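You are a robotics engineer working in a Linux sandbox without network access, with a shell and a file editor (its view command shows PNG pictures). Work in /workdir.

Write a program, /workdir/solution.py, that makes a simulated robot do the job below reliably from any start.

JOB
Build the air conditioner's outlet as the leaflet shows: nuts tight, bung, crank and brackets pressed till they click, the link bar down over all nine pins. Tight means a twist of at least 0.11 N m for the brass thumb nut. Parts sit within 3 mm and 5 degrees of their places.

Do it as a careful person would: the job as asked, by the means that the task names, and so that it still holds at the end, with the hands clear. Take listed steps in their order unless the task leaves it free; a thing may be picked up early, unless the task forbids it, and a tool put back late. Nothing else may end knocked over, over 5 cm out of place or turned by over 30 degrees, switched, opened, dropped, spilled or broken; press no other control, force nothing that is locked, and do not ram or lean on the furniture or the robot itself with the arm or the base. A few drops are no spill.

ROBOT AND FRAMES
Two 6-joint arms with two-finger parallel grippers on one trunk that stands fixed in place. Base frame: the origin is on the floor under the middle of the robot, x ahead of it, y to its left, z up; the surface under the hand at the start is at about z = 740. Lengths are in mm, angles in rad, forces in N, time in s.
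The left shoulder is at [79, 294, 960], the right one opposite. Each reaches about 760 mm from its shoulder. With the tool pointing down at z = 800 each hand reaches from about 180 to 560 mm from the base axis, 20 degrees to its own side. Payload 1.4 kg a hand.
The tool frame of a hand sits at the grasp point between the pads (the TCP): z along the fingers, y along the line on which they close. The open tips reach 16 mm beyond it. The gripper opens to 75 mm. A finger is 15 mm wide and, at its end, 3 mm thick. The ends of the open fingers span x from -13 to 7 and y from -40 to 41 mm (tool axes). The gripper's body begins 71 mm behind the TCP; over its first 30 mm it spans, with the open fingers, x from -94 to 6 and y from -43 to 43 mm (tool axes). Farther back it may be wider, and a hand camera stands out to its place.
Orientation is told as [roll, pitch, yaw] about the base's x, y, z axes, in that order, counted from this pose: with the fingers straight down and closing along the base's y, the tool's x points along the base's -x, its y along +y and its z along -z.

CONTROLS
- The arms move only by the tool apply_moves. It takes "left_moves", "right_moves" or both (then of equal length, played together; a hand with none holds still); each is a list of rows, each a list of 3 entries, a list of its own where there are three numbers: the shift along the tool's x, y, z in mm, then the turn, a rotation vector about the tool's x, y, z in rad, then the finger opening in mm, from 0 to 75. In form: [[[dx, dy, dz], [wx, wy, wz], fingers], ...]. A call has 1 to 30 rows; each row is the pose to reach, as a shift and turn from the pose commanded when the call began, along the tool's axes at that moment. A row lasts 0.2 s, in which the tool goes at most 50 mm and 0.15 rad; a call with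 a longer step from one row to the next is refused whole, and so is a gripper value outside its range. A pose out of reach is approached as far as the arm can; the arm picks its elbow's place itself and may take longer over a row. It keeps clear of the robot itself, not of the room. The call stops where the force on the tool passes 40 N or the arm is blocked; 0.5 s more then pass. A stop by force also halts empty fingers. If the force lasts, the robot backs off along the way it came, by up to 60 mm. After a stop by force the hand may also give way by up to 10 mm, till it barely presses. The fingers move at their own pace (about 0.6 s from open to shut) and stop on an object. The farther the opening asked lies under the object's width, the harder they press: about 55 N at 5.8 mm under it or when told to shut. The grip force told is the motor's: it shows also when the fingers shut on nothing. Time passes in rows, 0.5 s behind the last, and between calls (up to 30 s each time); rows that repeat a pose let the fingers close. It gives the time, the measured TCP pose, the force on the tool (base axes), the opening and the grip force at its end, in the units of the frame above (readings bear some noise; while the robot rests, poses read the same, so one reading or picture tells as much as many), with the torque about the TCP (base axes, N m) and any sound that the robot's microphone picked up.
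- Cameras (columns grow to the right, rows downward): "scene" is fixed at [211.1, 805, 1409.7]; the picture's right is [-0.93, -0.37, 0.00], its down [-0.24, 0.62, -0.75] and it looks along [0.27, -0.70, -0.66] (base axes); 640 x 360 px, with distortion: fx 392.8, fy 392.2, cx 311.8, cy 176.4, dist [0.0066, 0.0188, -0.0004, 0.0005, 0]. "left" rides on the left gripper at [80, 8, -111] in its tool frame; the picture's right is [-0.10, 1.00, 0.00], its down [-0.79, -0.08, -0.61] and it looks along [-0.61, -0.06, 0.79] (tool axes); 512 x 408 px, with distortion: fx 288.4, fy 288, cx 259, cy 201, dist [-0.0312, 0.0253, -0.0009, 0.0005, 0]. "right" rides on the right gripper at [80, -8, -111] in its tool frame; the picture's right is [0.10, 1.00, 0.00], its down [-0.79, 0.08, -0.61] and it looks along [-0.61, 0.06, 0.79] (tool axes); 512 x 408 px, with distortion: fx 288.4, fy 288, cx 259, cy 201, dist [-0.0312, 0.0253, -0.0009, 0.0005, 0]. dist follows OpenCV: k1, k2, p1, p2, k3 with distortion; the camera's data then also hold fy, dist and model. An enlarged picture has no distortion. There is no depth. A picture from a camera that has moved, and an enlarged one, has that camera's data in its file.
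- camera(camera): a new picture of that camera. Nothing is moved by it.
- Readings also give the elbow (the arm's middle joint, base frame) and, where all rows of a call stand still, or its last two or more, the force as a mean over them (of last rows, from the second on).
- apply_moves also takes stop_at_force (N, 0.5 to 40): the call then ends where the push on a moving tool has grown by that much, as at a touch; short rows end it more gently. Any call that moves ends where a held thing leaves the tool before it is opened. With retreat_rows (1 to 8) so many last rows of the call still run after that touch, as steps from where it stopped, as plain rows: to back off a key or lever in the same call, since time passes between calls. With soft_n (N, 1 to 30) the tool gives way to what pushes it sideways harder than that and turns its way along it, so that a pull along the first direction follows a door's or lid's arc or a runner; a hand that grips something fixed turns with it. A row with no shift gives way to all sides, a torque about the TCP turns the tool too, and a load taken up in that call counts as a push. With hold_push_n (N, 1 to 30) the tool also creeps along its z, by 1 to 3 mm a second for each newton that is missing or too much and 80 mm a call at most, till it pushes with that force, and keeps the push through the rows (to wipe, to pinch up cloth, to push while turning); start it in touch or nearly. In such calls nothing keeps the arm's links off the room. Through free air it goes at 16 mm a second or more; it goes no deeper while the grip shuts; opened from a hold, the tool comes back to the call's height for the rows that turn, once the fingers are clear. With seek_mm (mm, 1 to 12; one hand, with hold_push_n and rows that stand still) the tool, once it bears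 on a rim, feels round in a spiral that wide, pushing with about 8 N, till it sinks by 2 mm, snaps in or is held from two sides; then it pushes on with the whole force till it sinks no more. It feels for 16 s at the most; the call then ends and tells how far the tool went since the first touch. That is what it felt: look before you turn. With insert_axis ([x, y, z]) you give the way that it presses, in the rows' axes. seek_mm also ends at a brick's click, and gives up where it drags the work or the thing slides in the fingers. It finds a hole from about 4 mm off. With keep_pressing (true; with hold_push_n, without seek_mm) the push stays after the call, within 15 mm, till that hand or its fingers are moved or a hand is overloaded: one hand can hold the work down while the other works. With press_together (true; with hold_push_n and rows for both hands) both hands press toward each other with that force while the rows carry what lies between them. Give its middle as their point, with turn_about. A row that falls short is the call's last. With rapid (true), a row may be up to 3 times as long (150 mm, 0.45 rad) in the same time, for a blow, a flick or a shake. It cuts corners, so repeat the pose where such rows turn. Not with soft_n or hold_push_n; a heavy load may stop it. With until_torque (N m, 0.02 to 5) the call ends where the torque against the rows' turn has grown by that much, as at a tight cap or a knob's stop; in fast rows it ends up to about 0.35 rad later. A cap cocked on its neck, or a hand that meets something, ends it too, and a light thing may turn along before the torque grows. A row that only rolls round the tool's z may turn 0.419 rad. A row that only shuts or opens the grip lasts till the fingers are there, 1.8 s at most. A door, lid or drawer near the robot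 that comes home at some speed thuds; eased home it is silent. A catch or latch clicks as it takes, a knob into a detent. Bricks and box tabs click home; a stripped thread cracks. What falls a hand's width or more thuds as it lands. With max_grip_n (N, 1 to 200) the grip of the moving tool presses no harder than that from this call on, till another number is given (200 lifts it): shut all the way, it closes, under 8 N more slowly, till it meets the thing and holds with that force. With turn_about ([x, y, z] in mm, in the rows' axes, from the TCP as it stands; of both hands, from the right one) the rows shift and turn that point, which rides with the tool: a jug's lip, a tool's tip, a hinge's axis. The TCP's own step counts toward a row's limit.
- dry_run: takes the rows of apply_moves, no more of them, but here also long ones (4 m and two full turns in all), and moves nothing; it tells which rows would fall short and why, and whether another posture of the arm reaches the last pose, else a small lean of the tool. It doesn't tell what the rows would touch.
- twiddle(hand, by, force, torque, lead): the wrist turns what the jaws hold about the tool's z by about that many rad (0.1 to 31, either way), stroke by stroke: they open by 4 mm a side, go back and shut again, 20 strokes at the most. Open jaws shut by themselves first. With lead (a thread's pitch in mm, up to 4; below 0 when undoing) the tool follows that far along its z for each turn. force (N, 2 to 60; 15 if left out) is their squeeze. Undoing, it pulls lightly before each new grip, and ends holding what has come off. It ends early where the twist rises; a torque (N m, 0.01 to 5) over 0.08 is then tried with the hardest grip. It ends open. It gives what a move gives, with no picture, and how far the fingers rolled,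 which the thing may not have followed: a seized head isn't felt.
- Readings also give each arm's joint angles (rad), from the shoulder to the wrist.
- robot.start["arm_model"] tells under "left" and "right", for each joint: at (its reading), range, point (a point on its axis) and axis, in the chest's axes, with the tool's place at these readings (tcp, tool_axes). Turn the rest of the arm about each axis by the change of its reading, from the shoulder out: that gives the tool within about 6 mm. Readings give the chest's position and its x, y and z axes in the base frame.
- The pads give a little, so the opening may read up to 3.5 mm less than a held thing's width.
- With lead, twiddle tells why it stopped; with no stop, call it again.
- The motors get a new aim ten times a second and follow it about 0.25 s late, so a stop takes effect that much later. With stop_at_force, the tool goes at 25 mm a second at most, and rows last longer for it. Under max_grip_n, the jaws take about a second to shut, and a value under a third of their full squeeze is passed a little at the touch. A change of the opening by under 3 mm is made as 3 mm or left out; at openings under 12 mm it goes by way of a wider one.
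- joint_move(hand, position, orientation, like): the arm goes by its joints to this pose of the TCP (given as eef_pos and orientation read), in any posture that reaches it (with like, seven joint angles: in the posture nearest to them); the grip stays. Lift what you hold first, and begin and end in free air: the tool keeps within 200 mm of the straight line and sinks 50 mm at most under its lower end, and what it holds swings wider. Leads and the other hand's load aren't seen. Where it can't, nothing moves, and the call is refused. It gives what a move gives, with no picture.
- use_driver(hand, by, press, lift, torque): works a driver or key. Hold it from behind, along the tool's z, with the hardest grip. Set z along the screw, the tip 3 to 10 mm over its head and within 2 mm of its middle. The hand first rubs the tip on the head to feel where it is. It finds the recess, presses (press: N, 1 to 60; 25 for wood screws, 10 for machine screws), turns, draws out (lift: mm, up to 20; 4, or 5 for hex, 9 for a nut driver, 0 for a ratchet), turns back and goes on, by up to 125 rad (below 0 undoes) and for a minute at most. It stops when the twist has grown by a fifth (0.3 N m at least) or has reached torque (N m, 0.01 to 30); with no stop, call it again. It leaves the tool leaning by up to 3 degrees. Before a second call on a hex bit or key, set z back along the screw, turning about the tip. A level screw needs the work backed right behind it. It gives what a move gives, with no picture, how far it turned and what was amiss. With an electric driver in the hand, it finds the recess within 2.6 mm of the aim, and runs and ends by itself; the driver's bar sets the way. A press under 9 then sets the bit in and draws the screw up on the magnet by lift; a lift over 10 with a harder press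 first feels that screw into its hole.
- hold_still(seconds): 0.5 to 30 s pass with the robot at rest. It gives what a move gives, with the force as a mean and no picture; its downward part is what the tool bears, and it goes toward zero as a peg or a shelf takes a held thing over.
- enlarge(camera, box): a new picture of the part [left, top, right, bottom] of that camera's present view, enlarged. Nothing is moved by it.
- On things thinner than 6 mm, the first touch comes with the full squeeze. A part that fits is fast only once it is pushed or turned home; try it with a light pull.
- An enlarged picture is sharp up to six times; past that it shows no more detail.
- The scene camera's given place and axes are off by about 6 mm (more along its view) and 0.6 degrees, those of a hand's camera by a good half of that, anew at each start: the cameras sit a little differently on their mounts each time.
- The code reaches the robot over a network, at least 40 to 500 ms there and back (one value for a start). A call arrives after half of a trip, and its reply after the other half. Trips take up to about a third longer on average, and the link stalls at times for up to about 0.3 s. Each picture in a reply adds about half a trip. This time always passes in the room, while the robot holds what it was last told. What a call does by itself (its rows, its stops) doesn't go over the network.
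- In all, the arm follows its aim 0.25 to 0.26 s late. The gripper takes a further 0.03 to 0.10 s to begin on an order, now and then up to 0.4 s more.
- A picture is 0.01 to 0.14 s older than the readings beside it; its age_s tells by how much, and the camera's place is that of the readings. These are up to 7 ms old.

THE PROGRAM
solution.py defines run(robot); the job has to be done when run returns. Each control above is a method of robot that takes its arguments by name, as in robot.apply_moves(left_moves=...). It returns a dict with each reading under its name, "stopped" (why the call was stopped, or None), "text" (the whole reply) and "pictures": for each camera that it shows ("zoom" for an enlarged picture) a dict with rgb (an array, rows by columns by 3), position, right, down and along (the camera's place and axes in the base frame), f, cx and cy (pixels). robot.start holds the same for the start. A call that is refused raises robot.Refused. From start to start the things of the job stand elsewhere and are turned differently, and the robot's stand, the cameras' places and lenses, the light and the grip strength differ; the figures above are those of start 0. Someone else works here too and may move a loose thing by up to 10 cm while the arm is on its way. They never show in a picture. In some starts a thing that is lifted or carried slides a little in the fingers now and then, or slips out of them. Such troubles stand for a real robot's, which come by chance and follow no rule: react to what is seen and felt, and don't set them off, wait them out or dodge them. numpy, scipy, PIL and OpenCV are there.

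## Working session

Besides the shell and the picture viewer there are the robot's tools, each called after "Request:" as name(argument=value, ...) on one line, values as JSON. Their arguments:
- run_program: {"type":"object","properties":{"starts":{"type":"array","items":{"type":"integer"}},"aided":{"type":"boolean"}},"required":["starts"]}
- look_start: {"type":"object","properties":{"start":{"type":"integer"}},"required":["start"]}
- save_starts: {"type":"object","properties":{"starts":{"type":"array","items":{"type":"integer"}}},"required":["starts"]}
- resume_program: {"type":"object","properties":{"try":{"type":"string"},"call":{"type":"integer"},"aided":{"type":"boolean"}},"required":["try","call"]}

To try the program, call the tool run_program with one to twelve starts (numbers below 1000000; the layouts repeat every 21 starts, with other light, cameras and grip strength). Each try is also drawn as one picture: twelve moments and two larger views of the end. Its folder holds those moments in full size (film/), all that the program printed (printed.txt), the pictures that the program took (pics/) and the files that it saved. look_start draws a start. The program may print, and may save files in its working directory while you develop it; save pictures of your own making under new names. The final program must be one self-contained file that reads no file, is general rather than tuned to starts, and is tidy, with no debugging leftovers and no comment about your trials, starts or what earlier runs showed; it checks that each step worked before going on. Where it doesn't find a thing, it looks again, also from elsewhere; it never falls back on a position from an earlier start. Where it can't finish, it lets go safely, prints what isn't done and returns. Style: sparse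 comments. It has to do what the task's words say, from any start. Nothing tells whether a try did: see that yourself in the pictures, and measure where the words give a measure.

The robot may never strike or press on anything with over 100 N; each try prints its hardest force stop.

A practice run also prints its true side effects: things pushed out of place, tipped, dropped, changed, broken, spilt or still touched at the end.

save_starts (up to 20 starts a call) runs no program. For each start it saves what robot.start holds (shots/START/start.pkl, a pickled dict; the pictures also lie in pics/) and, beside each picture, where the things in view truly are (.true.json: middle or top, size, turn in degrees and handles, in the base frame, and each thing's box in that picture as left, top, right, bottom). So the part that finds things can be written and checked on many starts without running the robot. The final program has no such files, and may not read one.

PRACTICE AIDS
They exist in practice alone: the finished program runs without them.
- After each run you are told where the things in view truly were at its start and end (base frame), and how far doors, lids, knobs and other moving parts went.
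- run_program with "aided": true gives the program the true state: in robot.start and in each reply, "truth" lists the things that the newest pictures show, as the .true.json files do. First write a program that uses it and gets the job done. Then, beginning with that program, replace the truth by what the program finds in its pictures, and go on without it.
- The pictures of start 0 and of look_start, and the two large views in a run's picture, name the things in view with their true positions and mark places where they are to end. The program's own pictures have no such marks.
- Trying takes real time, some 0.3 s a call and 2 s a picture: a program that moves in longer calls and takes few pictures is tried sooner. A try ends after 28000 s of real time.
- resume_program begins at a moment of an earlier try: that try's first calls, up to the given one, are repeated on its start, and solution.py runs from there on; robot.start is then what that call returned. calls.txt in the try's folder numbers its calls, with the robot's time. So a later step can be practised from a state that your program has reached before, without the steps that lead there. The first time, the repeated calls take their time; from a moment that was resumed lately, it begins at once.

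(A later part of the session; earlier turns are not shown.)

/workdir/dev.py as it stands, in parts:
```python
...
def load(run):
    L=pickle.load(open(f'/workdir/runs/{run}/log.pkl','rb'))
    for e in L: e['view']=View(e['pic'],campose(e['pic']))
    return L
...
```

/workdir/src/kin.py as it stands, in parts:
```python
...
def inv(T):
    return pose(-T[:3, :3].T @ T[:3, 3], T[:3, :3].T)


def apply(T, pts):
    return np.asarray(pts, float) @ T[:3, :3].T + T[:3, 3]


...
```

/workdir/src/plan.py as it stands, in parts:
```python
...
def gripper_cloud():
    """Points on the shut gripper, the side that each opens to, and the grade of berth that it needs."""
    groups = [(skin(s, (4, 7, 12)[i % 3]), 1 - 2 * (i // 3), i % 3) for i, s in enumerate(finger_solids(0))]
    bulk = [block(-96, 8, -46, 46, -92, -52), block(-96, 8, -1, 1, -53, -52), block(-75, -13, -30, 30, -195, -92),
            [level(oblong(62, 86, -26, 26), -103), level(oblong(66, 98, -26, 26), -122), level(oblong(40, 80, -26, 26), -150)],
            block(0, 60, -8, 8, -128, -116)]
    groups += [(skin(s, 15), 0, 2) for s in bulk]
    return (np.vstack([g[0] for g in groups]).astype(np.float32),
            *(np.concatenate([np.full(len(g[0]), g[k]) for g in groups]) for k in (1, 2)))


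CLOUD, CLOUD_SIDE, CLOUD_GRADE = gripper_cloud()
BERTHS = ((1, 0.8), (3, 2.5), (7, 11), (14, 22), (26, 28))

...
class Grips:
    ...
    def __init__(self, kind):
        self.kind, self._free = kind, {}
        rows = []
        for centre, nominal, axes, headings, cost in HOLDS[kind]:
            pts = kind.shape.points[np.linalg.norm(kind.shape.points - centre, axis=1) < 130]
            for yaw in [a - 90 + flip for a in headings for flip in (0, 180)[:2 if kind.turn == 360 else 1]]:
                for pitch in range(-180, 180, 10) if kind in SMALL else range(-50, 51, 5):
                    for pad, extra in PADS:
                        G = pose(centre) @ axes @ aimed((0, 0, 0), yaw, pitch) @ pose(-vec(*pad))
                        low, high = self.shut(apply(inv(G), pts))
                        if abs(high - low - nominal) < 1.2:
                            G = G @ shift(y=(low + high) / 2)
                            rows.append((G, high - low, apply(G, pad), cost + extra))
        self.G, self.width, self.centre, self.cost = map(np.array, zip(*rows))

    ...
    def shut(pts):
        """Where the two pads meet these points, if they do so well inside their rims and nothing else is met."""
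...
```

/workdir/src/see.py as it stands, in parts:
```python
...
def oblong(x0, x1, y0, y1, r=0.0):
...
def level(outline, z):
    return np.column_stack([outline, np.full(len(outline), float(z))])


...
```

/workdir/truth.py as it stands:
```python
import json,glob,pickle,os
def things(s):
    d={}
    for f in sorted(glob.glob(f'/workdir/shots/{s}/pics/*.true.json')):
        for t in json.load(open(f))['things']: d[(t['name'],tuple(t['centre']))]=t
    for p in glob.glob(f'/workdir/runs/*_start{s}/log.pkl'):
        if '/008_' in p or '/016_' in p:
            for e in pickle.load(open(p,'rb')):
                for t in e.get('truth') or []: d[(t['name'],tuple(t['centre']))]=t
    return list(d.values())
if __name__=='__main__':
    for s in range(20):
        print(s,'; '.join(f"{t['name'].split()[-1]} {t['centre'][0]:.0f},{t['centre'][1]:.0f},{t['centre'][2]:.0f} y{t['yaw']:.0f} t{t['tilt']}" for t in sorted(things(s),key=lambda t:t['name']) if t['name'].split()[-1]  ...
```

View /workdir/start0/pics/000_scene.png

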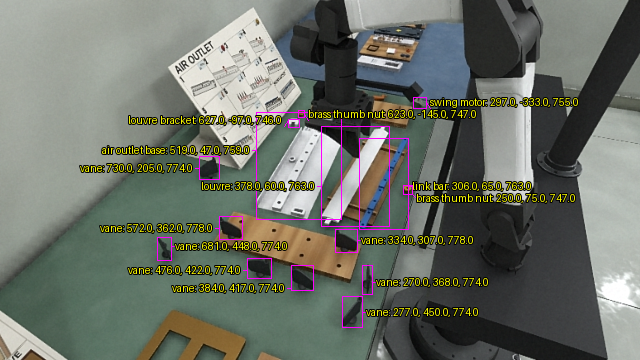

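```bash
cd /workdir && python - <<'E'
import re
s=open('src/plan.py').read()
s=s.replace("oblong(62, 86, -26, 26), -103), level(oblong(66, 98, -26, 26), -122), level(oblong(40, 80, -26, 26), -150)","oblong(62, 86, -22, 22), -103), level(oblong(66, 98, -22, 22), -122), level(oblong(40, 80, -22, 22), -150)")
s=s.replace("(7, 11), (14, 22)","(6, 7), (14, 22)")
s=s.replace("""                for pitch in range(-180, 180, 10) if kind in SMALL else range(-50, 51, 5):""","""                for pitch in sorted({*range(-180, 180, 10), -135, -45, 45, 135}) if kind in SMALL else range(-50, 51, 5):""")
s=s.replace("""                        low, high = self.shut(apply(inv(G), pts))""","""                        local = apply(inv(G), pts)
                        low, high = self.shut(local[np.abs(local[:, 1]) < nominal / 2 + 30])""")
open('src/plan.py','w').write(s)
E
OMP_NUM_THREADS=1 timeout 560 python t_plan.py
```

```text
2.625579595565796 1156 {'bung': 120, 'nut': 120, 'motor': 2896, 'crank': 2900, 'bracket': 2980, 'vane': 1070, 'link bar': 498, 'louvre': 2055}
0 50s bun:r40/40 mot:r0/0 nut:r0/0 nut:r30/30 cra:r30/6,r45/45,r10/10 van:l10/10 van:l10/10 van:l10/10 van:l10/10 van:l40/40p van:l50/50p van:l10/10p van:l45/45p,l20/20 lin:l15/15 bra:r30/30,l50/40,l10/10 bra:r20/20,r40/50 lou:l5/5
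1 23s bun:r40/40 mot:r10/10 nut:r0/0 nut:r0/0 cra:l6/6,r50/40 van:l10/10 van:l10/10 van:l10/10 van:l10/10 van:l20/20 van:l0/0p van:l10/10p van:l10/10p lin:l0/0 bra:r30/60,l10/10 bra:r45/45,r10/10 lou:l15/15
2 29s bun:FAIL(place@[,371.,-389.,,740.]) mot:r0/0,r45/45 nut:r45/45 nut:r45/45 cra:r45/45,r45/45 van:l50/50 van:l45/45 van:l45/45 van:l40/40 van:r50/50 van:l60/60p,r50/50 van:l0/0,r60/60 van:l0/0,l60/60 lin:FAIL(place@[447.,,32.,758.]) bra:FAIL(pick@[,773.,-267.,,746.]) bra:r40/50,r30/30 lou:FAIL(place@[519.,,20.,758.])
3 21s bun:r40/40 mot:r45/45 nut:r10/10 nut:r0/0 cra:r6/6,r50/40 van:l30/30 van:l30/30 van:l30/30p van:l30/30p van:l60/60p van:l50/50p,r30/30 van:l45/45p,l40/40 van:l0/0,r30/30 lin:r50/50 bra:FAIL(pick@[,764.,-384.,,746.]) bra:r0/0,r60/30 lou:r15/15
4 53s bun:r10/10 mot:r30/30,l0/0 nut:r30/30 nut:r40/40 cra:r0/0,r20/46,r45/45,l10/10 van:r10/10 van:r0/0p van:r20/20p van:r30/30p van:l20/20 van:l20/20p van:r45/45p van:l60/60,r30/30p lin:r0/0 bra:r20/20 bra:r30/30,r50/40,l20/20 lou:FAIL(place@[416.,-75.,758.])
5 35s bun:l10/10 mot:r0/0 nut:r0/0 nut:r0/0 cra:r45/45 van:l10/10 van:l10/10 van:l10/10 van:l10/10 van:l20/20 van:l10/10p van:l10/10 vane NONE lin:l20/20 bra:l30/30,l40/50 bra:r10/10,r45/45,r10/10 lou:l5/5
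6 27s bun:r20/20 mot:r40/40 nut:r0/0 nut:r0/0 cra:r10/10,r15/51,r50/40 van:l20/20 van:l10/10 van:l0/0p van:l0/0p van:r40/40 van:l40/40p van:l30/30p van:l20/20,l20/20 lin:r25/25 bra:r30/30,l60/30 bra:r0/0,r40/50 lou:r15/15
7 20s bun:r40/40 mot:r0/0 nut:r20/20 nut:r40/40 cra:FAIL(pick@[,605.,-376.,,751.]) van:l30/30 van:l30/30 van:l20/20 van:l10/10p van:l40/40,r30/30 van:l50/50p,r40/40 van:l45/45p van:l20/20,r30/30 lin:l35/35 bra:r50/40,l10/10 bra:r10/10,r40/50 lou:r20/20
8 17s bun:r30/30 mot:r10/10 nut:r0/0 nut:r30/30 cra:r6/6,r50/40 van:l10/10 van:l10/10 van:l10/10 van:l20/20 van:r0/0p van:r30/30p van:l30/30p van:l10/10p lin:l10/10 bra:l0/0,l40/50 bra:r30/60 lou:r5/5
9 39s bun:l20/20 mot:r40/40 nut:r10/10 nut:r40/40 cra:r50/40 van:l10/10 van:l10/10 van:l10/10 van:l10/10 van:l20/20 van:l30/30 van:l0/0p van:l45/45p lin:l10/10 bra:l30/30,l60/30 bra:r0/0,r45/45,r10/10 lou:l15/15
10 39s bun:r10/10 mot:r0/0 nut:r0/0 nut:FAIL(pick@[,226.,-405.,,740.]) cra:r6/6,r50/40 van:l10/10 van:l10/10 van:l10/10 van:l10/10 van:r0/0p van:l30/30 van:l30/30p van:l10/10p lin:r5/5 bra:r30/30,r40/50,l10/10 bra:r20/20,r40/50 lou:r15/15
11 56s bun:l10/10 mot:r10/10 nut:r0/0 nut:r0/0 cra:FAIL(pick@[,319.,-305.,,747.]) van:l10/10 van:l10/10 van:l10/10 van:l20/20 van:l20/20 van:l10/10 van:l10/10 van:l20/20p lin:l5/5 bra:r20/20,l50/40,l10/10 bra:r20/20,r45/45,r0/0 lou:r15/15
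12 39s bun:r50/50 mot:r40/40 nut:r20/20 nut:r20/20 cra:r22/22,r50/40 van:l10/10 van:l10/10 van:l10/10 van:l10/10 van:l30/30p van:l40/40p van:l10/10p van:l40/40p,l10/10 lin:l15/15 bra:l0/0,l60/30 bra:r10/10,r45/45,r10/10 lou:l15/15
13 20s bun:r30/30 mot:r45/45 nut:r0/0 nut:r0/0 cra:r45/45 van:l20/20 van:l10/10 van:l10/10 van:l0/0p van:r10/10p van:l50/50 van:l40/40p van:l20/20p lin:r25/25 bra:r20/20,l60/30 bra:r0/0,r60/30 lou:r15/15
14 15s bun:r45/45 mot:r0/0 nut:r10/10 nut:r0/0 cra:FAIL(pick@[,339.,-133.,,746.]) van:l10/10 van:l20/20 van:l10/10 van:l0/0p van:r30/30 van:l30/30 van:l10/10p van:l20/20p lin:l15/15 bra:FAIL(pick@[642.,,80.,746.]) bra:r50/40,r10/10 lou:l5/5
15 51s bun:r0/0,l30/30 mot:r0/0,r30/30 nut:r30/30 nut:r40/40 cra:r6/6,r40/50 van:l20/20 van:l20/20 van:l20/20 van:l20/20 van:l40/40 van:l40/40p van:l45/45p van:l30/30,l20/20 lin:FAIL(place@[384.,,99.,758.]) bra:r0/0,l50/40,l10/10 bra:r45/45,r50/40,r0/0 lou:l5/5
16 37s bun:l30/30 mot:r0/0 nut:r10/10 nut:r30/30 cra:r6/6,r50/40 van:l10/10 van:l10/10 van:l10/10 van:l0/0p van:l30/30p van:l20/20p van:l40/40p van:l40/40p lin:l20/20 bra:r40/40,l30/60 bra:r45/45,r60/30 lou:l5/5
17 25s bun:r40/40,l30/30 mot:r30/30 nut:r40/40 nut:FAIL(pick@[,438.,-233.,,750.]) cra:r14/14,r40/50 van:l20/20 van:l20/20 van:l20/20 van:l20/20 van:l40/40 van:l0/0,l30/30 van:l60/60p van:l0/0,l20/20 lin:FAIL(place@[372.,105.,758.]) bra:l30/30,l60/30 bra:l10/10,l40/50 lou:l15/15
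18 22s bun:l0/0 mot:r0/0 nut:r0/0 nut:r0/0 cra:r45/45 van:l10/10 van:l10/10 van:l10/10 van:l10/10 van:l20/20 van:l10/10 van:l0/0p van:l45/45p lin:l0/0 bra:l20/20,l50/40 bra:r0/0,r60/30 lou:l15/15
19 17s bun:FAIL(pick@[,500.,-248.,,744.]) mot:r0/0 nut:r0/0 nut:r0/0 cra:r50/40 van:l10/10 van:l10/10 van:l10/10 van:l10/10 van:r40/40 van:l45/45 van:l20/20p van:l30/30,l20/20 lin:l25/25 bra:FAIL(pick@[652.,,,7.,746.]) bra:r45/45,r0/0 lou:l5/5
```

```bash
cd /workdir && ls runs | tail -30 | tr '\n' ' '; ls runs/016_start10; head -c 1500 runs/016_start10/calls.txt; grep -l "sound" runs/*/* 2>/dev/null | head; ls runs/01[3-5]*; python - <<'E'
import pickle
s=pickle.load(open('/workdir/shots/0/start.pkl','rb')); print([k for k in s]); print(s['text'][-600:])
E
```

```text
007_start0 008_start0 008_start1 008_start2 008_start3 008_start4 008_start5 008_start6 008_start7 008_start8 008_start9 009_start0 010_start0 011_start0 011_start1 012_start8 013_start8 014_start29 014_start8 015_start29 016_start10 016_start11 016_start12 016_start13 016_start14 016_start15 016_start16 016_start17 016_start18 016_start19 calls.txt
film
film.png
log.pkl
pics
printed.txt
solution.py
1 2.8 s apply_moves
2 5.3 s apply_moves
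3 8.5 s apply_moves
4 8.7 s camera
5 10.5 s apply_moves
6 12.2 s apply_moves
7 12.4 s camera
8 12.7 s enlarge
9 13.1 s enlarge
10 15.1 s apply_moves
11 15.3 s camera
12 15.6 s enlarge
13 17.7 s apply_moves
14 17.9 s camera
15 18.2 s enlarge
16 20.2 s apply_moves
17 20.4 s camera
18 20.7 s enlarge
19 23.4 s apply_moves
20 23.6 s camera
21 26.2 s apply_moves
22 26.4 s camera
23 29.0 s apply_moves
24 29.2 s camera
25 31.8 s apply_moves
26 32.0 s camera
27 34.6 s apply_moves
28 34.9 s camera
29 40.1 s apply_moves
30 42.4 s apply_moves
31 42.6 s camera
32 44.6 s apply_moves
33 44.9 s camera
34 48.3 s apply_moves
35 51.4 s apply_moves
36 51.6 s camera
37 53.4 s apply_moves
38 55.1 s apply_moves
39 55.4 s camera
40 55.7 s enlarge
41 56.0 s enlarge
42 58.0 s apply_moves
43 58.2 s camera
44 58.5 s enlarge
45 60.6 s apply_moves
46 60.8 s camera
47 61.1 s enlarge
48 63.1 s apply_moves
49 63.3 s camera
50 63.6 s enlarge
51 66.3 s apply_moves
52 66.5 s camera
53 69.1 s apply_moves
54 69.3 s camera
55 72.0 s apply_moves
56 72.2 s camera
57 74.8 s apply_moves
58 75.0 s camera
59 77.6 s apply_moves
60 77.8 s camera
61 83.1 s apply_moves
62 85.4 s apply_moves
63 85.6 s camera
64 87.6 s apply_moves
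65 87.8 s camera
66 91.2 s apply_moves
runs/005_start0/solution.py
runs/006_start0/solution.py
runs/006_start1/solution.py
runs/006_start3/solution.py
runs/006_start8/solution.py
runs/007_start0/solution.py
runs/008_start0/solution.py
runs/008_start1/solution.py
runs/008_start2/solution.py
runs/008_start3/solution.py
runs/013_start8:
calls.txt
film
film.png
out.txt
pics
printed.txt
solution.py
v001.jpg
v002.jpg
v003.jpg
v004.jpg
v005.jpg
v006.jpg
v007.jpg
v008.jpg
v009.jpg
v010.jpg
v011.jpg
v012.jpg
v013.jpg
v014.jpg
v015.jpg
v016.jpg
v017.jpg
v018.jpg
v019.jpg
v020.jpg
v021.jpg
v022.jpg
v023.jpg
v024.jpg
v025.jpg
v026.jpg

runs/014_start29:
calls.txt
film
film.png
out.txt
pics
printed.txt
solution.py

runs/014_start8:
calls.txt
film
film.png
out.txt
pics
printed.txt
solution.py

runs/015_start29:
calls.txt
d.pkl
film
film.png
out.txt
pics
printed.txt
solution.py
['stopped', 'text', 'time', 'left_eef_pos', 'left_orientation', 'left_force', 'left_ft_torque', 'left_opening', 'left_grip_force', 'left_joint angles', 'left_elbow', 'right_eef_pos', 'right_orientation', 'right_force', 'right_ft_torque', 'right_opening', 'right_grip_force', 'right_joint angles', 'right_elbow', 'chest position', 'chest axes', 'pictures', 'arm_model']
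force: [-0.1, -0.8, 0.8]
left_ft_torque: [-0.03, 0.01, 0.0]
left_opening: 75.1
left_grip_force: 0.1
left_joint angles: [0.325, 0.297, 0.0, 1.581, 1.255, 1.566, 0.323]
left_elbow: [152.2, 269.2, 1211.9]
right_eef_pos: [346.0, -495.5, 952.5]
right_orientation: [-0.009, -0.002, -0.002]
right_force: [-0.5, -0.3, -0.1]
right_ft_torque: [-0.02, -0.01, 0.02]
right_opening: 75.1
right_grip_force: 0.0
right_joint angles: [-0.532, 0.429, 0.0, 1.41, 1.295, 1.578, -0.531]
right_elbow: [171.9, -366.3, 1200.1]
chest position: [-0.1, 0.2, 960.2]
chest axes: [[1.0, 0.0, 0.0], [0.0, 1.0, 0.0], [0.0, 0.0, 1.0]]
```

```bash
cd /workdir && tail -n 28 runs/014*/out.txt | cut -c1-260; python truth.py | cut -c1-330
```

```text
==> runs/014_start29/out.txt <==
fingers True [-0.33 -1.49 -0.48  0.64  0.12 -0.41]
V 0 F [ 1.2 -0.4  0.1] dq [-0.01  0.13  0.03  0.02 -0.17  0.05] tau [ 0.21  0.2   0.44  0.24 -0.11 -0.  ] tip [ 380.75 -250.45  763.68] []
V 0 F [-1.8 -0.2  5.3] dq [-0.08  0.44  0.2  -0.64 -0.19  0.08] tau [-0.04  1.26  0.07 -0.64  0.    0.03] tip [ 380.19 -250.18  756.23] []
V (0, 0, 5) F [ 4.21  0.45 16.67] dq [ 0.15  1.1   0.19 -0.08  0.18  0.05] tau [ 0.09  5.73  4.14  0.28  0.07 -0.03] tip [ 379.3  -251.13  755.14] []
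V (0, 0, 10) F [ 4.6  -0.58 28.84] dq [-0.04  1.36  1.1  -1.28  0.27  0.04] tau [ 0.41  9.52  6.05 -0.12 -0.04  0.04] tip [ 375.5  -250.92  752.43] []
V (0, 0, 20) F [ 1.1 -0.6 16.6] dq [0. 0. 0. 0. 0. 0.] tau [ 0.25  5.22  2.9  -0.41 -0.    0.04] tip [ 378.58 -252.92  755.15] ['stops so far: 1, the hardest at 44 N', 'stopped in row 4 (right hand): the force on the tool passed its limit at 44 N (the readings
V (0, 0, 30) F [ 1.   0.5 17.4] dq [0. 0. 0. 0. 0. 0.] tau [-0.12  5.53  3.11 -0.37  0.12 -0.01] tip [ 378.36 -250.37  755.32] ['stops so far: 2, the hardest at 46 N', 'stopped in row 3 (right hand): the force on the tool passed its limit at 46 N (the readings
V (0, 0, 36) F [ 0.4 -0.3 15.6] dq [0. 0. 0. 0. 0. 0.] tau [ 0.1   4.82  2.53 -0.49  0.02  0.04] tip [ 378.37 -250.46  755.44] ['stops so far: 3, the hardest at 56 N', 'stopped in row 3 (right hand): the force on the tool passed its limit at 56 N (the readings
V (0, 0, 20) F [ 1.3  0.5 17.7] dq [0. 0. 0. 0. 0. 0.] tau [-0.09  5.68  3.29 -0.29  0.11 -0.02] tip [ 378.28 -250.46  755.34] ['stops so far: 4, the hardest at 56 N', 'stopped in row 4 (right hand): the force on the tool passed its limit at 49 N (the readings
V (6, 0, 20) F [ 0.2 -0.5 16.7] dq [0. 0. 0. 0. 0. 0.] tau [ 0.2   5.12  2.61 -0.57 -0.04  0.  ] tip [ 378.19 -250.26  755.34] ['stops so far: 5, the hardest at 56 N', 'stopped in row 3 (right hand): the force on the tool passed its limit at 54 N (the readings
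V (-6, 0, 20) F [ 1.   0.2 16.6] dq [0. 0. 0. 0. 0. 0.] tau [-0.01  5.23  2.9  -0.42  0.08 -0.  ] tip [ 377.03 -251.    755.34] ['stops so far: 6, the hardest at 56 N', 'stopped in row 5 (right hand): the force on the tool passed its limit at 47 N (the reading
V (0, 6, 20) F [-0.4  0.9 17.9] dq [0. 0. 0. 0. 0. 0.] tau [-0.3   5.47  2.68 -0.66  0.31 -0.04] tip [ 376.75 -251.87  755.02] ['stops so far: 7, the hardest at 56 N', 'stopped in row 4 (right hand): the force on the tool passed its limit at 56 N (the readings
V (0, -6, 20) F [ 0.6 -1.4 17.7] dq [0. 0. 0. 0. 0. 0.] tau [ 0.44  5.44  2.82 -0.6  -0.15  0.1 ] tip [ 375.84 -250.49  754.93] ['stops so far: 8, the hardest at 56 N', 'stopped in row 4 (right hand): the force on the tool passed its limit at 53 N (the reading
V (0, 0, 20) F [ 0.5 -0.6 19.2] dq [0. 0. 0. 0. 0. 0.] tau [ 0.23  5.95  3.11 -0.59 -0.03  0.03] tip [ 375.34 -251.28  755.24] ['stops so far: 9, the hardest at 58 N', 'stopped in row 4 (right hand): the force on the tool passed its limit at 58 N (the readings
V (0, 0, 5) F [ 4.03 -0.7  27.58] dq [-0.08  0.49  0.39 -1.28 -0.01 -0.08] tau [ 0.38  9.04  5.67 -0.17 -0.04  0.09] tip [ 373.23 -251.24  753.49] ['stops so far: 9, the hardest at 58 N']
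V 0 F [-0.3 -0.1 10.8] dq [-0.1  -0.47 -0.01 -0.39 -0.36 -0.06] tau [ 0.05  3.31  1.61 -0.38  0.01 -0.02] tip [ 376.73 -251.01  755.86] ['stops so far: 9, the hardest at 58 N']
V seek F [ 0.79 -0.3  10.44] dq [0. 0. 0. 0. 0. 0.] tau [ 0.12  3.28  1.83 -0.28 -0.    0.03] tip [ 376.82 -252.54  755.78] ['the right tool went since the first touch: [-0.2, 0.1, 0.1]', 'stops so far: 9, the hardest at 58 N']
P 0 F [-1.4  0.3  0.3] dq [-0.38 -0.25 -0.    0.69  0.06  0.33] tau [-0.25 -0.13 -0.4  -0.28  0.07 -0.01] tip [ 621.52 -246.27  746.98] ['stops so far: 9, the hardest at 58 N']
P 0 F [-9.3 -1.1 12.6] dq [-0.4   0.39  0.13 -0.08  0.05  0.31] tau [ 0.1   4.84  0.7  -0.67 -0.06 -0.01] tip [ 621.63 -246.07  742.19] ['stops so far: 9, the hardest at 58 N']
P (0, 0, 5) F [-11.71  -0.97  29.77] dq [-0.33  1.53  0.62  2.09 -0.34  0.3 ] tau [-0.15 13.23  5.03  0.49 -0.08 -0.01] tip [ 619.03 -244.03  736.55] ['stops so far: 9, the hardest at 58 N']
P (0, 0, 10) F [-7.8 -0.7 17.2] dq [0. 0. 0. 0. 0. 0.] tau [-0.07  7.45  2.56  0.07 -0.07  0.02] tip [ 620.78 -245.57  740.93] ['stops so far: 10, the hardest at 58 N', 'stopped in row 4 (right hand): the force on the tool passed its limit at 44 N (the reading
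P (0, 0, 20) F [-5.5 -2.  12.9] dq [0. 0. 0. 0. 0. 0.] tau [ 0.7   5.66  2.02  0.14 -0.22  0.13] tip [ 623.5  -245.54  741.83] ['stops so far: 11, the hardest at 58 N', 'stopped in row 3 (right hand): the force on the tool passed its limit at 58 N (the reading

==> runs/014_start8/out.txt <==
fingers True [ 1.49  1.19 -4.53  0.18 -0.16 -0.16]
V 0 F [-0.1  0.   0.6] dq [ 0.12  0.12  0.07 -0.22  0.1   0.09] tau [-0.04  0.16  0.05 -0.05 -0.01  0.03] tip [ 380.02 -250.43  764.02] []
V 0 F [-0.8  0.3  5.2] dq [ 0.12  0.44  0.1  -0.55  0.1   0.09] tau [-0.14  1.39  0.45 -0.42  0.07 -0.01] tip [ 379.89 -250.41  755.94] []
V (0, 0, 5) F [ 3.54  0.53 17.03] dq [ 0.1   1.13  0.11 -0.03  0.21 -0.01] tau [ 0.02  5.73  3.95  0.13  0.06 -0.03] tip [ 378.7  -251.1   754.74] []
V (0, 0, 10) F [ 3.72  0.25 28.41] dq [ 0.08  1.42  0.69 -0.76  0.35  0.09] tau [ 0.1   9.26  5.69 -0.25  0.08  0.  ] tip [ 374.83 -251.84  750.99] []
V (0, 0, 20) F [ 1.9 -1.  15.3] dq [0. 0. 0. 0. 0. 0.] tau [ 0.4   5.01  3.05 -0.14 -0.18  0.07] tip [ 378.48 -251.84  754.84] ['stops so far: 1, the hardest at 44 N', 'stopped in row 3 (right hand): the force on the tool passed its limit at 44 N (the readings
V (0, 0, 30) F [ 0.7 -0.5 17.5] dq [0. 0. 0. 0. 0. 0.] tau [ 0.17  5.45  2.92 -0.51  0.02  0.06] tip [ 377.95 -251.46  754.84] ['stops so far: 2, the hardest at 57 N', 'stopped in row 3 (right hand): the force on the tool passed its limit at 57 N (the readings
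V (0, 0, 36) F [ 3.   0.5 12.4] dq [0. 0. 0. 0. 0. 0.] tau [-0.06  4.37  3.11  0.26  0.13  0.04] tip [ 375.16 -252.37  752.57] ['stops so far: 3, the hardest at 64 N', 'stopped in row 3 (right hand): the force on the tool passed its limit at 64 N (the readings
V (0, 0, 20) F [ 0.4  1.5 15.8] dq [0. 0. 0. 0. 0. 0.] tau [-0.47  4.96  2.69 -0.4   0.35 -0.05] tip [ 378.1  -251.71  754.72] ['stops so far: 4, the hardest at 64 N', 'stopped in row 4 (right hand): the force on the tool passed its limit at 47 N (the readings
V (6, 0, 20) F [ 1.8  0.6 19.7] dq [0. 0. 0. 0. 0. 0.] tau [-0.13  6.38  3.73 -0.28  0.11  0.01] tip [ 373.81 -251.94  751.48] ['stops so far: 5, the hardest at 64 N', 'stopped in row 3 (right hand): the force on the tool passed its limit at 58 N (the readings
V (-6, 0, 20) F [ 2.2  0.6 16.2] dq [0. 0. 0. 0. 0. 0.] tau [-0.12  5.36  3.36 -0.09  0.1   0.01] tip [ 377.16 -251.92  754.9 ] ['stops so far: 6, the hardest at 64 N', 'stopped in row 5 (right hand): the force on the tool passed its limit at 44 N (the reading
V (0, 6, 20) F [ 1.1  0.4 18.2] dq [0. 0. 0. 0. 0. 0.] tau [-0.12  5.81  3.28 -0.36  0.17  0.03] tip [ 377.09 -252.83  754.98] ['stops so far: 7, the hardest at 64 N', 'stopped in row 4 (right hand): the force on the tool passed its limit at 46 N (the readings
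V (0, -6, 20) F [ 1.  -0.5 16.3] dq [0. 0. 0. 0. 0. 0.] tau [ 0.25  5.19  2.91 -0.33 -0.07 -0.01] tip [ 376.02 -251.5   754.79] ['stops so far: 8, the hardest at 64 N', 'stopped in row 4 (right hand): the force on the tool passed its limit at 55 N (the reading
V (0, 0, 20) F [ 0.4  0.1 16.9] dq [0. 0. 0. 0. 0. 0.] tau [-0.    5.3   2.81 -0.46  0.07 -0.01] tip [ 375.8  -251.95  754.8 ] ['stops so far: 9, the hardest at 64 N', 'stopped in row 4 (right hand): the force on the tool passed its limit at 56 N (the readings
V (0, 0, 5) F [ 1.54 -0.38 27.65] dq [ 0.04  0.29  0.63 -1.41 -0.08  0.22] tau [ 0.15  8.73  4.8  -0.65 -0.    0.08] tip [ 373.61 -252.6   752.9 ] ['stops so far: 9, the hardest at 64 N']
V 0 F [-0.5 -0.9  9.8] dq [-0.   -0.5  -0.02 -0.39 -0.24  0.13] tau [ 0.24  2.91  1.29 -0.47 -0.08  0.07] tip [ 376.54 -251.33  755.67] ['stops so far: 9, the hardest at 64 N']
V seek F [ 0.81 -0.1  10.35] dq [0. 0. 0. 0. 0. 0.] tau [ 0.05  3.26  1.83 -0.28 -0.03  0.02] tip [ 377.07 -253.68  755.49] ['the right tool went since the first touch: [-0.2, 0.0, 0.1]', 'stops so far: 9, the hardest at 64 N']
P 0 F [-2.9  0.3  0.9] dq [-0.29 -0.26 -0.08  1.23  0.18  0.83] tau [-0.33 -0.07 -0.7  -0.51  0.13 -0.04] tip [ 623.19 -246.94  747.42] ['stops so far: 9, the hardest at 64 N']
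P 0 F [-7.4  0.3 10.8] dq [-0.29  0.32  0.1   0.36  0.14  0.82] tau [-0.57  4.28  0.83 -0.44  0.13 -0.05] tip [ 622.98 -247.05  742.18] ['stops so far: 9, the hardest at 64 N']
P (0, 0, 5) F [-13.42  -1.49  29.89] dq [-0.33  1.32  1.12  1.52 -0.47  0.5 ] tau [ 0.06 13.07  4.56  0.2  -0.14 -0.01] tip [ 620.38 -245.58  736.1 ] ['stops so far: 9, the hardest at 64 N']
P (0, 0, 10) F [-12.2  -0.1  17.5] dq [0. 0. 0. 0. 0. 0.] tau [-0.66  6.87  1.25 -0.72  0.1   0.02] tip [ 622.19 -247.03  740.4 ] ['stops so far: 10, the hardest at 64 N', 'stopped in row 4 (right hand): the force on the tool passed its limit at 49 N (the read
P (0, 0, 20) F [-9.7 -0.7 11. ] dq [0. 0. 0. 0. 0. 0.] tau [-0.17  3.97  0.12 -0.86 -0.    0.02] tip [ 625.26 -247.33  741.67] ['stops so far: 11, the hardest at 64 N', 'stopped in row 3 (right hand): the force on the tool passed its limit at 53 N (the reading
0 base 519,47,759 y-87 t0; nut 250,75,747 y-150 t0; nut 623,-145,747 y91 t0; crank 419,-333,746 y102 t90; bung 480,-325,749 y137 t0; bracket 627,-97,746 y-72 t90; bracket 607,-339,746 y165 t90; motor 297,-333,755 y-46 t0
1 base 476,100,759 y-90 t0; nut 481,-186,762 y169 t0; nut 311,-156,762 y-171 t0; bung 399,-277,749 y-98 t0; bracket 302,-291,746 y61 t90; motor 591,-148,755 y-120 t0
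2 base 692,9,759 y-88 t0; nut 711,-373,747 y-154 t0; nut 427,-233,747 y8 t0; crank 457,-400,746 y28 t90; bung 370,-388,749 y72 t0; bracket 753,-269,746 y0 t90; bracket 529,-390,746 y-82 t90; motor 371,-322,755 y-103 t0
3 base 575,-40,759 y-94 t0; nut 329,-150,747 y-83 t0; nut 507,-401,749 y1 t90; crank 312,-246,746 y-94 t90; bung 356,-435,749 y20 t0; bracket 782,-372,746 y-141 t90; bracket 483,-442,746 y-148 t90; motor 704,-170,755 y-70 t0
4 base 547,-62,759 y91 t0; nut 352,-464,747 y1 t0; nut 361,-316,762 y147 t0; bung 271,-333,749 y113 t0; bracket 492,-350,762 y-7 t3; motor 650,-356,755 y-175 t0
5 base 501,59,759 y-96 t0; nut 588,-261,747 y-126 t0; nut 434,-314,747 y134 t0; bung 205,-94,749 y86 t0; bracket 379,-170,746 y110 t90; bracket 552,-335,746 y-138 t90; motor 296,-328,755 y31 t0
6 base 503,-26,759 y-90 t0; nut 391,-251,747 y-124 t0; nut 385,-410,747 y50 t0; crank 272,-318,753 y156 t90; bung 304,-211,749 y-128 t0; bracket 642,-274,746 y94 t90; bracket 503,-419,746 y143 t90; motor 627,-125,755 y55 t0
7 base 568,-46,759 y-87 t0; nut 435,-279,749 y178 t90; nut 685,-258,747 y-151 t0; bung 445,-424,749 y169 t0; bracket 322,-360,746 y53 t90; bracket 373,-429,746 y-148 t90; motor 309,-191,755 y97 t0
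8 base 472,30,759 y-88 t0; nut 587,-8,747 y-6 t0; nut 471,-210,762 y-104 t0; bung 570,-57,749 y-141 t0; bracket 240,-349,746 y114 t90; motor 234,-189,755 y165 t0
9 base 509,117,759 y-90 t0; nut 620,-40,747 y145 t0; nut 532,-310,747 y175 t0; bung 251,-218,749 y37 t0; bracket 475,-123,746 y177 t90; bracket 300,-300,746 y-24 t90; motor 674,-161,755 y-125 t0
10 base 469,-39,759 y-90 t0; nut 242,-399,762 y65 t0; nut 368,-368,762 y89 t0; bung 322,-438,749 y-94 t0; bracket 611,-365,746 y-177 t90; motor 421,-342,759 y-85 t0
11 base 470,51,759 y-92 t0; nut 394,-350,747 y-176 t0; nut 208,-100,747 y-100 t0; bung 213,-231,749 y1 t0; bracket 608,-306,746 y99 t90; motor 219,-309,755 y-162 t0
12 base 539,119,759 y-89 t0; nut 542,-150,762 y3 t0; nut 350,-304,747 y-1 t0; bung 592,-278,749 y50 t0; bracket 248,-280,746 y-1 t90; bracket 225,-122,746 y3 t90; motor 686,-253,755 y-77 t0
13 base 504,-15,759 y-90 t0; nut 541,-386,747 y122 t0; nut 273,-307,747 y-42 t0; crank 459,-368,746 y117 t90; bung 636,-237,749 y-63 t0; bracket 257,-165,746 y132 t90; bracket 318,-407,746 y-119 t90; motor 716,-298,755 y61 t0
14 base 526,100,759 y-90 t0; nut 584,-279,747 y157 t0; nut 472,-283,747 y138 t0; crank 349,-151,754 y21 t90; bung 389,-281,749 y122 t0; bracket 626,71,746 y40 t90; bracket 331,-299,746 y-76 t90; motor 554,-187,759 y-91 t0
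15 base 576,100,759 y-90 t0; nut 418,-296,747 y-29 t0; nut 710,-224,747 y157 t0; crank 304,32,746 y-100 t90; bung 506,-292,749 y153 t0; bracket 349,-118,746 y36 t90; bracket 711,-157,746 y-70 t90; motor 341,-299,755 y81 t0
16 base 516,69,759 y-90 t0; nut 653,-284,747 y-17 t0; nut 484,-215,762 y-157 t0; crank 256,-315,746 y-94 t90; bung 444,-169,749 y-124 t0; bracket 718,-298,746 y138 t90; bracket 622,-46,746 y-122 t90; motor 365,-329,755 y-71 t0
17 base 576,100,759 y-90 t0; nut 424,-236,762 y-87 t0; nut 671,-118,747 y21 t0; crank 573,-306,746 y-38 t90; bung 694,-271,749 y-155 t0; bracket 327,-152,746 y-21 t90; bracket 473,-119,746 y30 t90; motor 489,-269,755 y-154 t0
18 base 476,100,759 y-90 t0; nut 314,-286,747 y133 t0; nut 386,-67,747 y125 t0; bung 214,78,749 y73 t0; bracket 488,-278,746 y178 t90; motor 373,-288,755 y178 t0
19 base 521,31,759 y-87 t0; nut 265,-325,747 y-165 t0; nut 569,-325,747 y112 t0; bung 497,-248,752 y-90 t90; bracket 648,-13,746 y82 t90; bracket 633,-286,746 y-31 t90; motor 398,-364,755 y-118 t0
```

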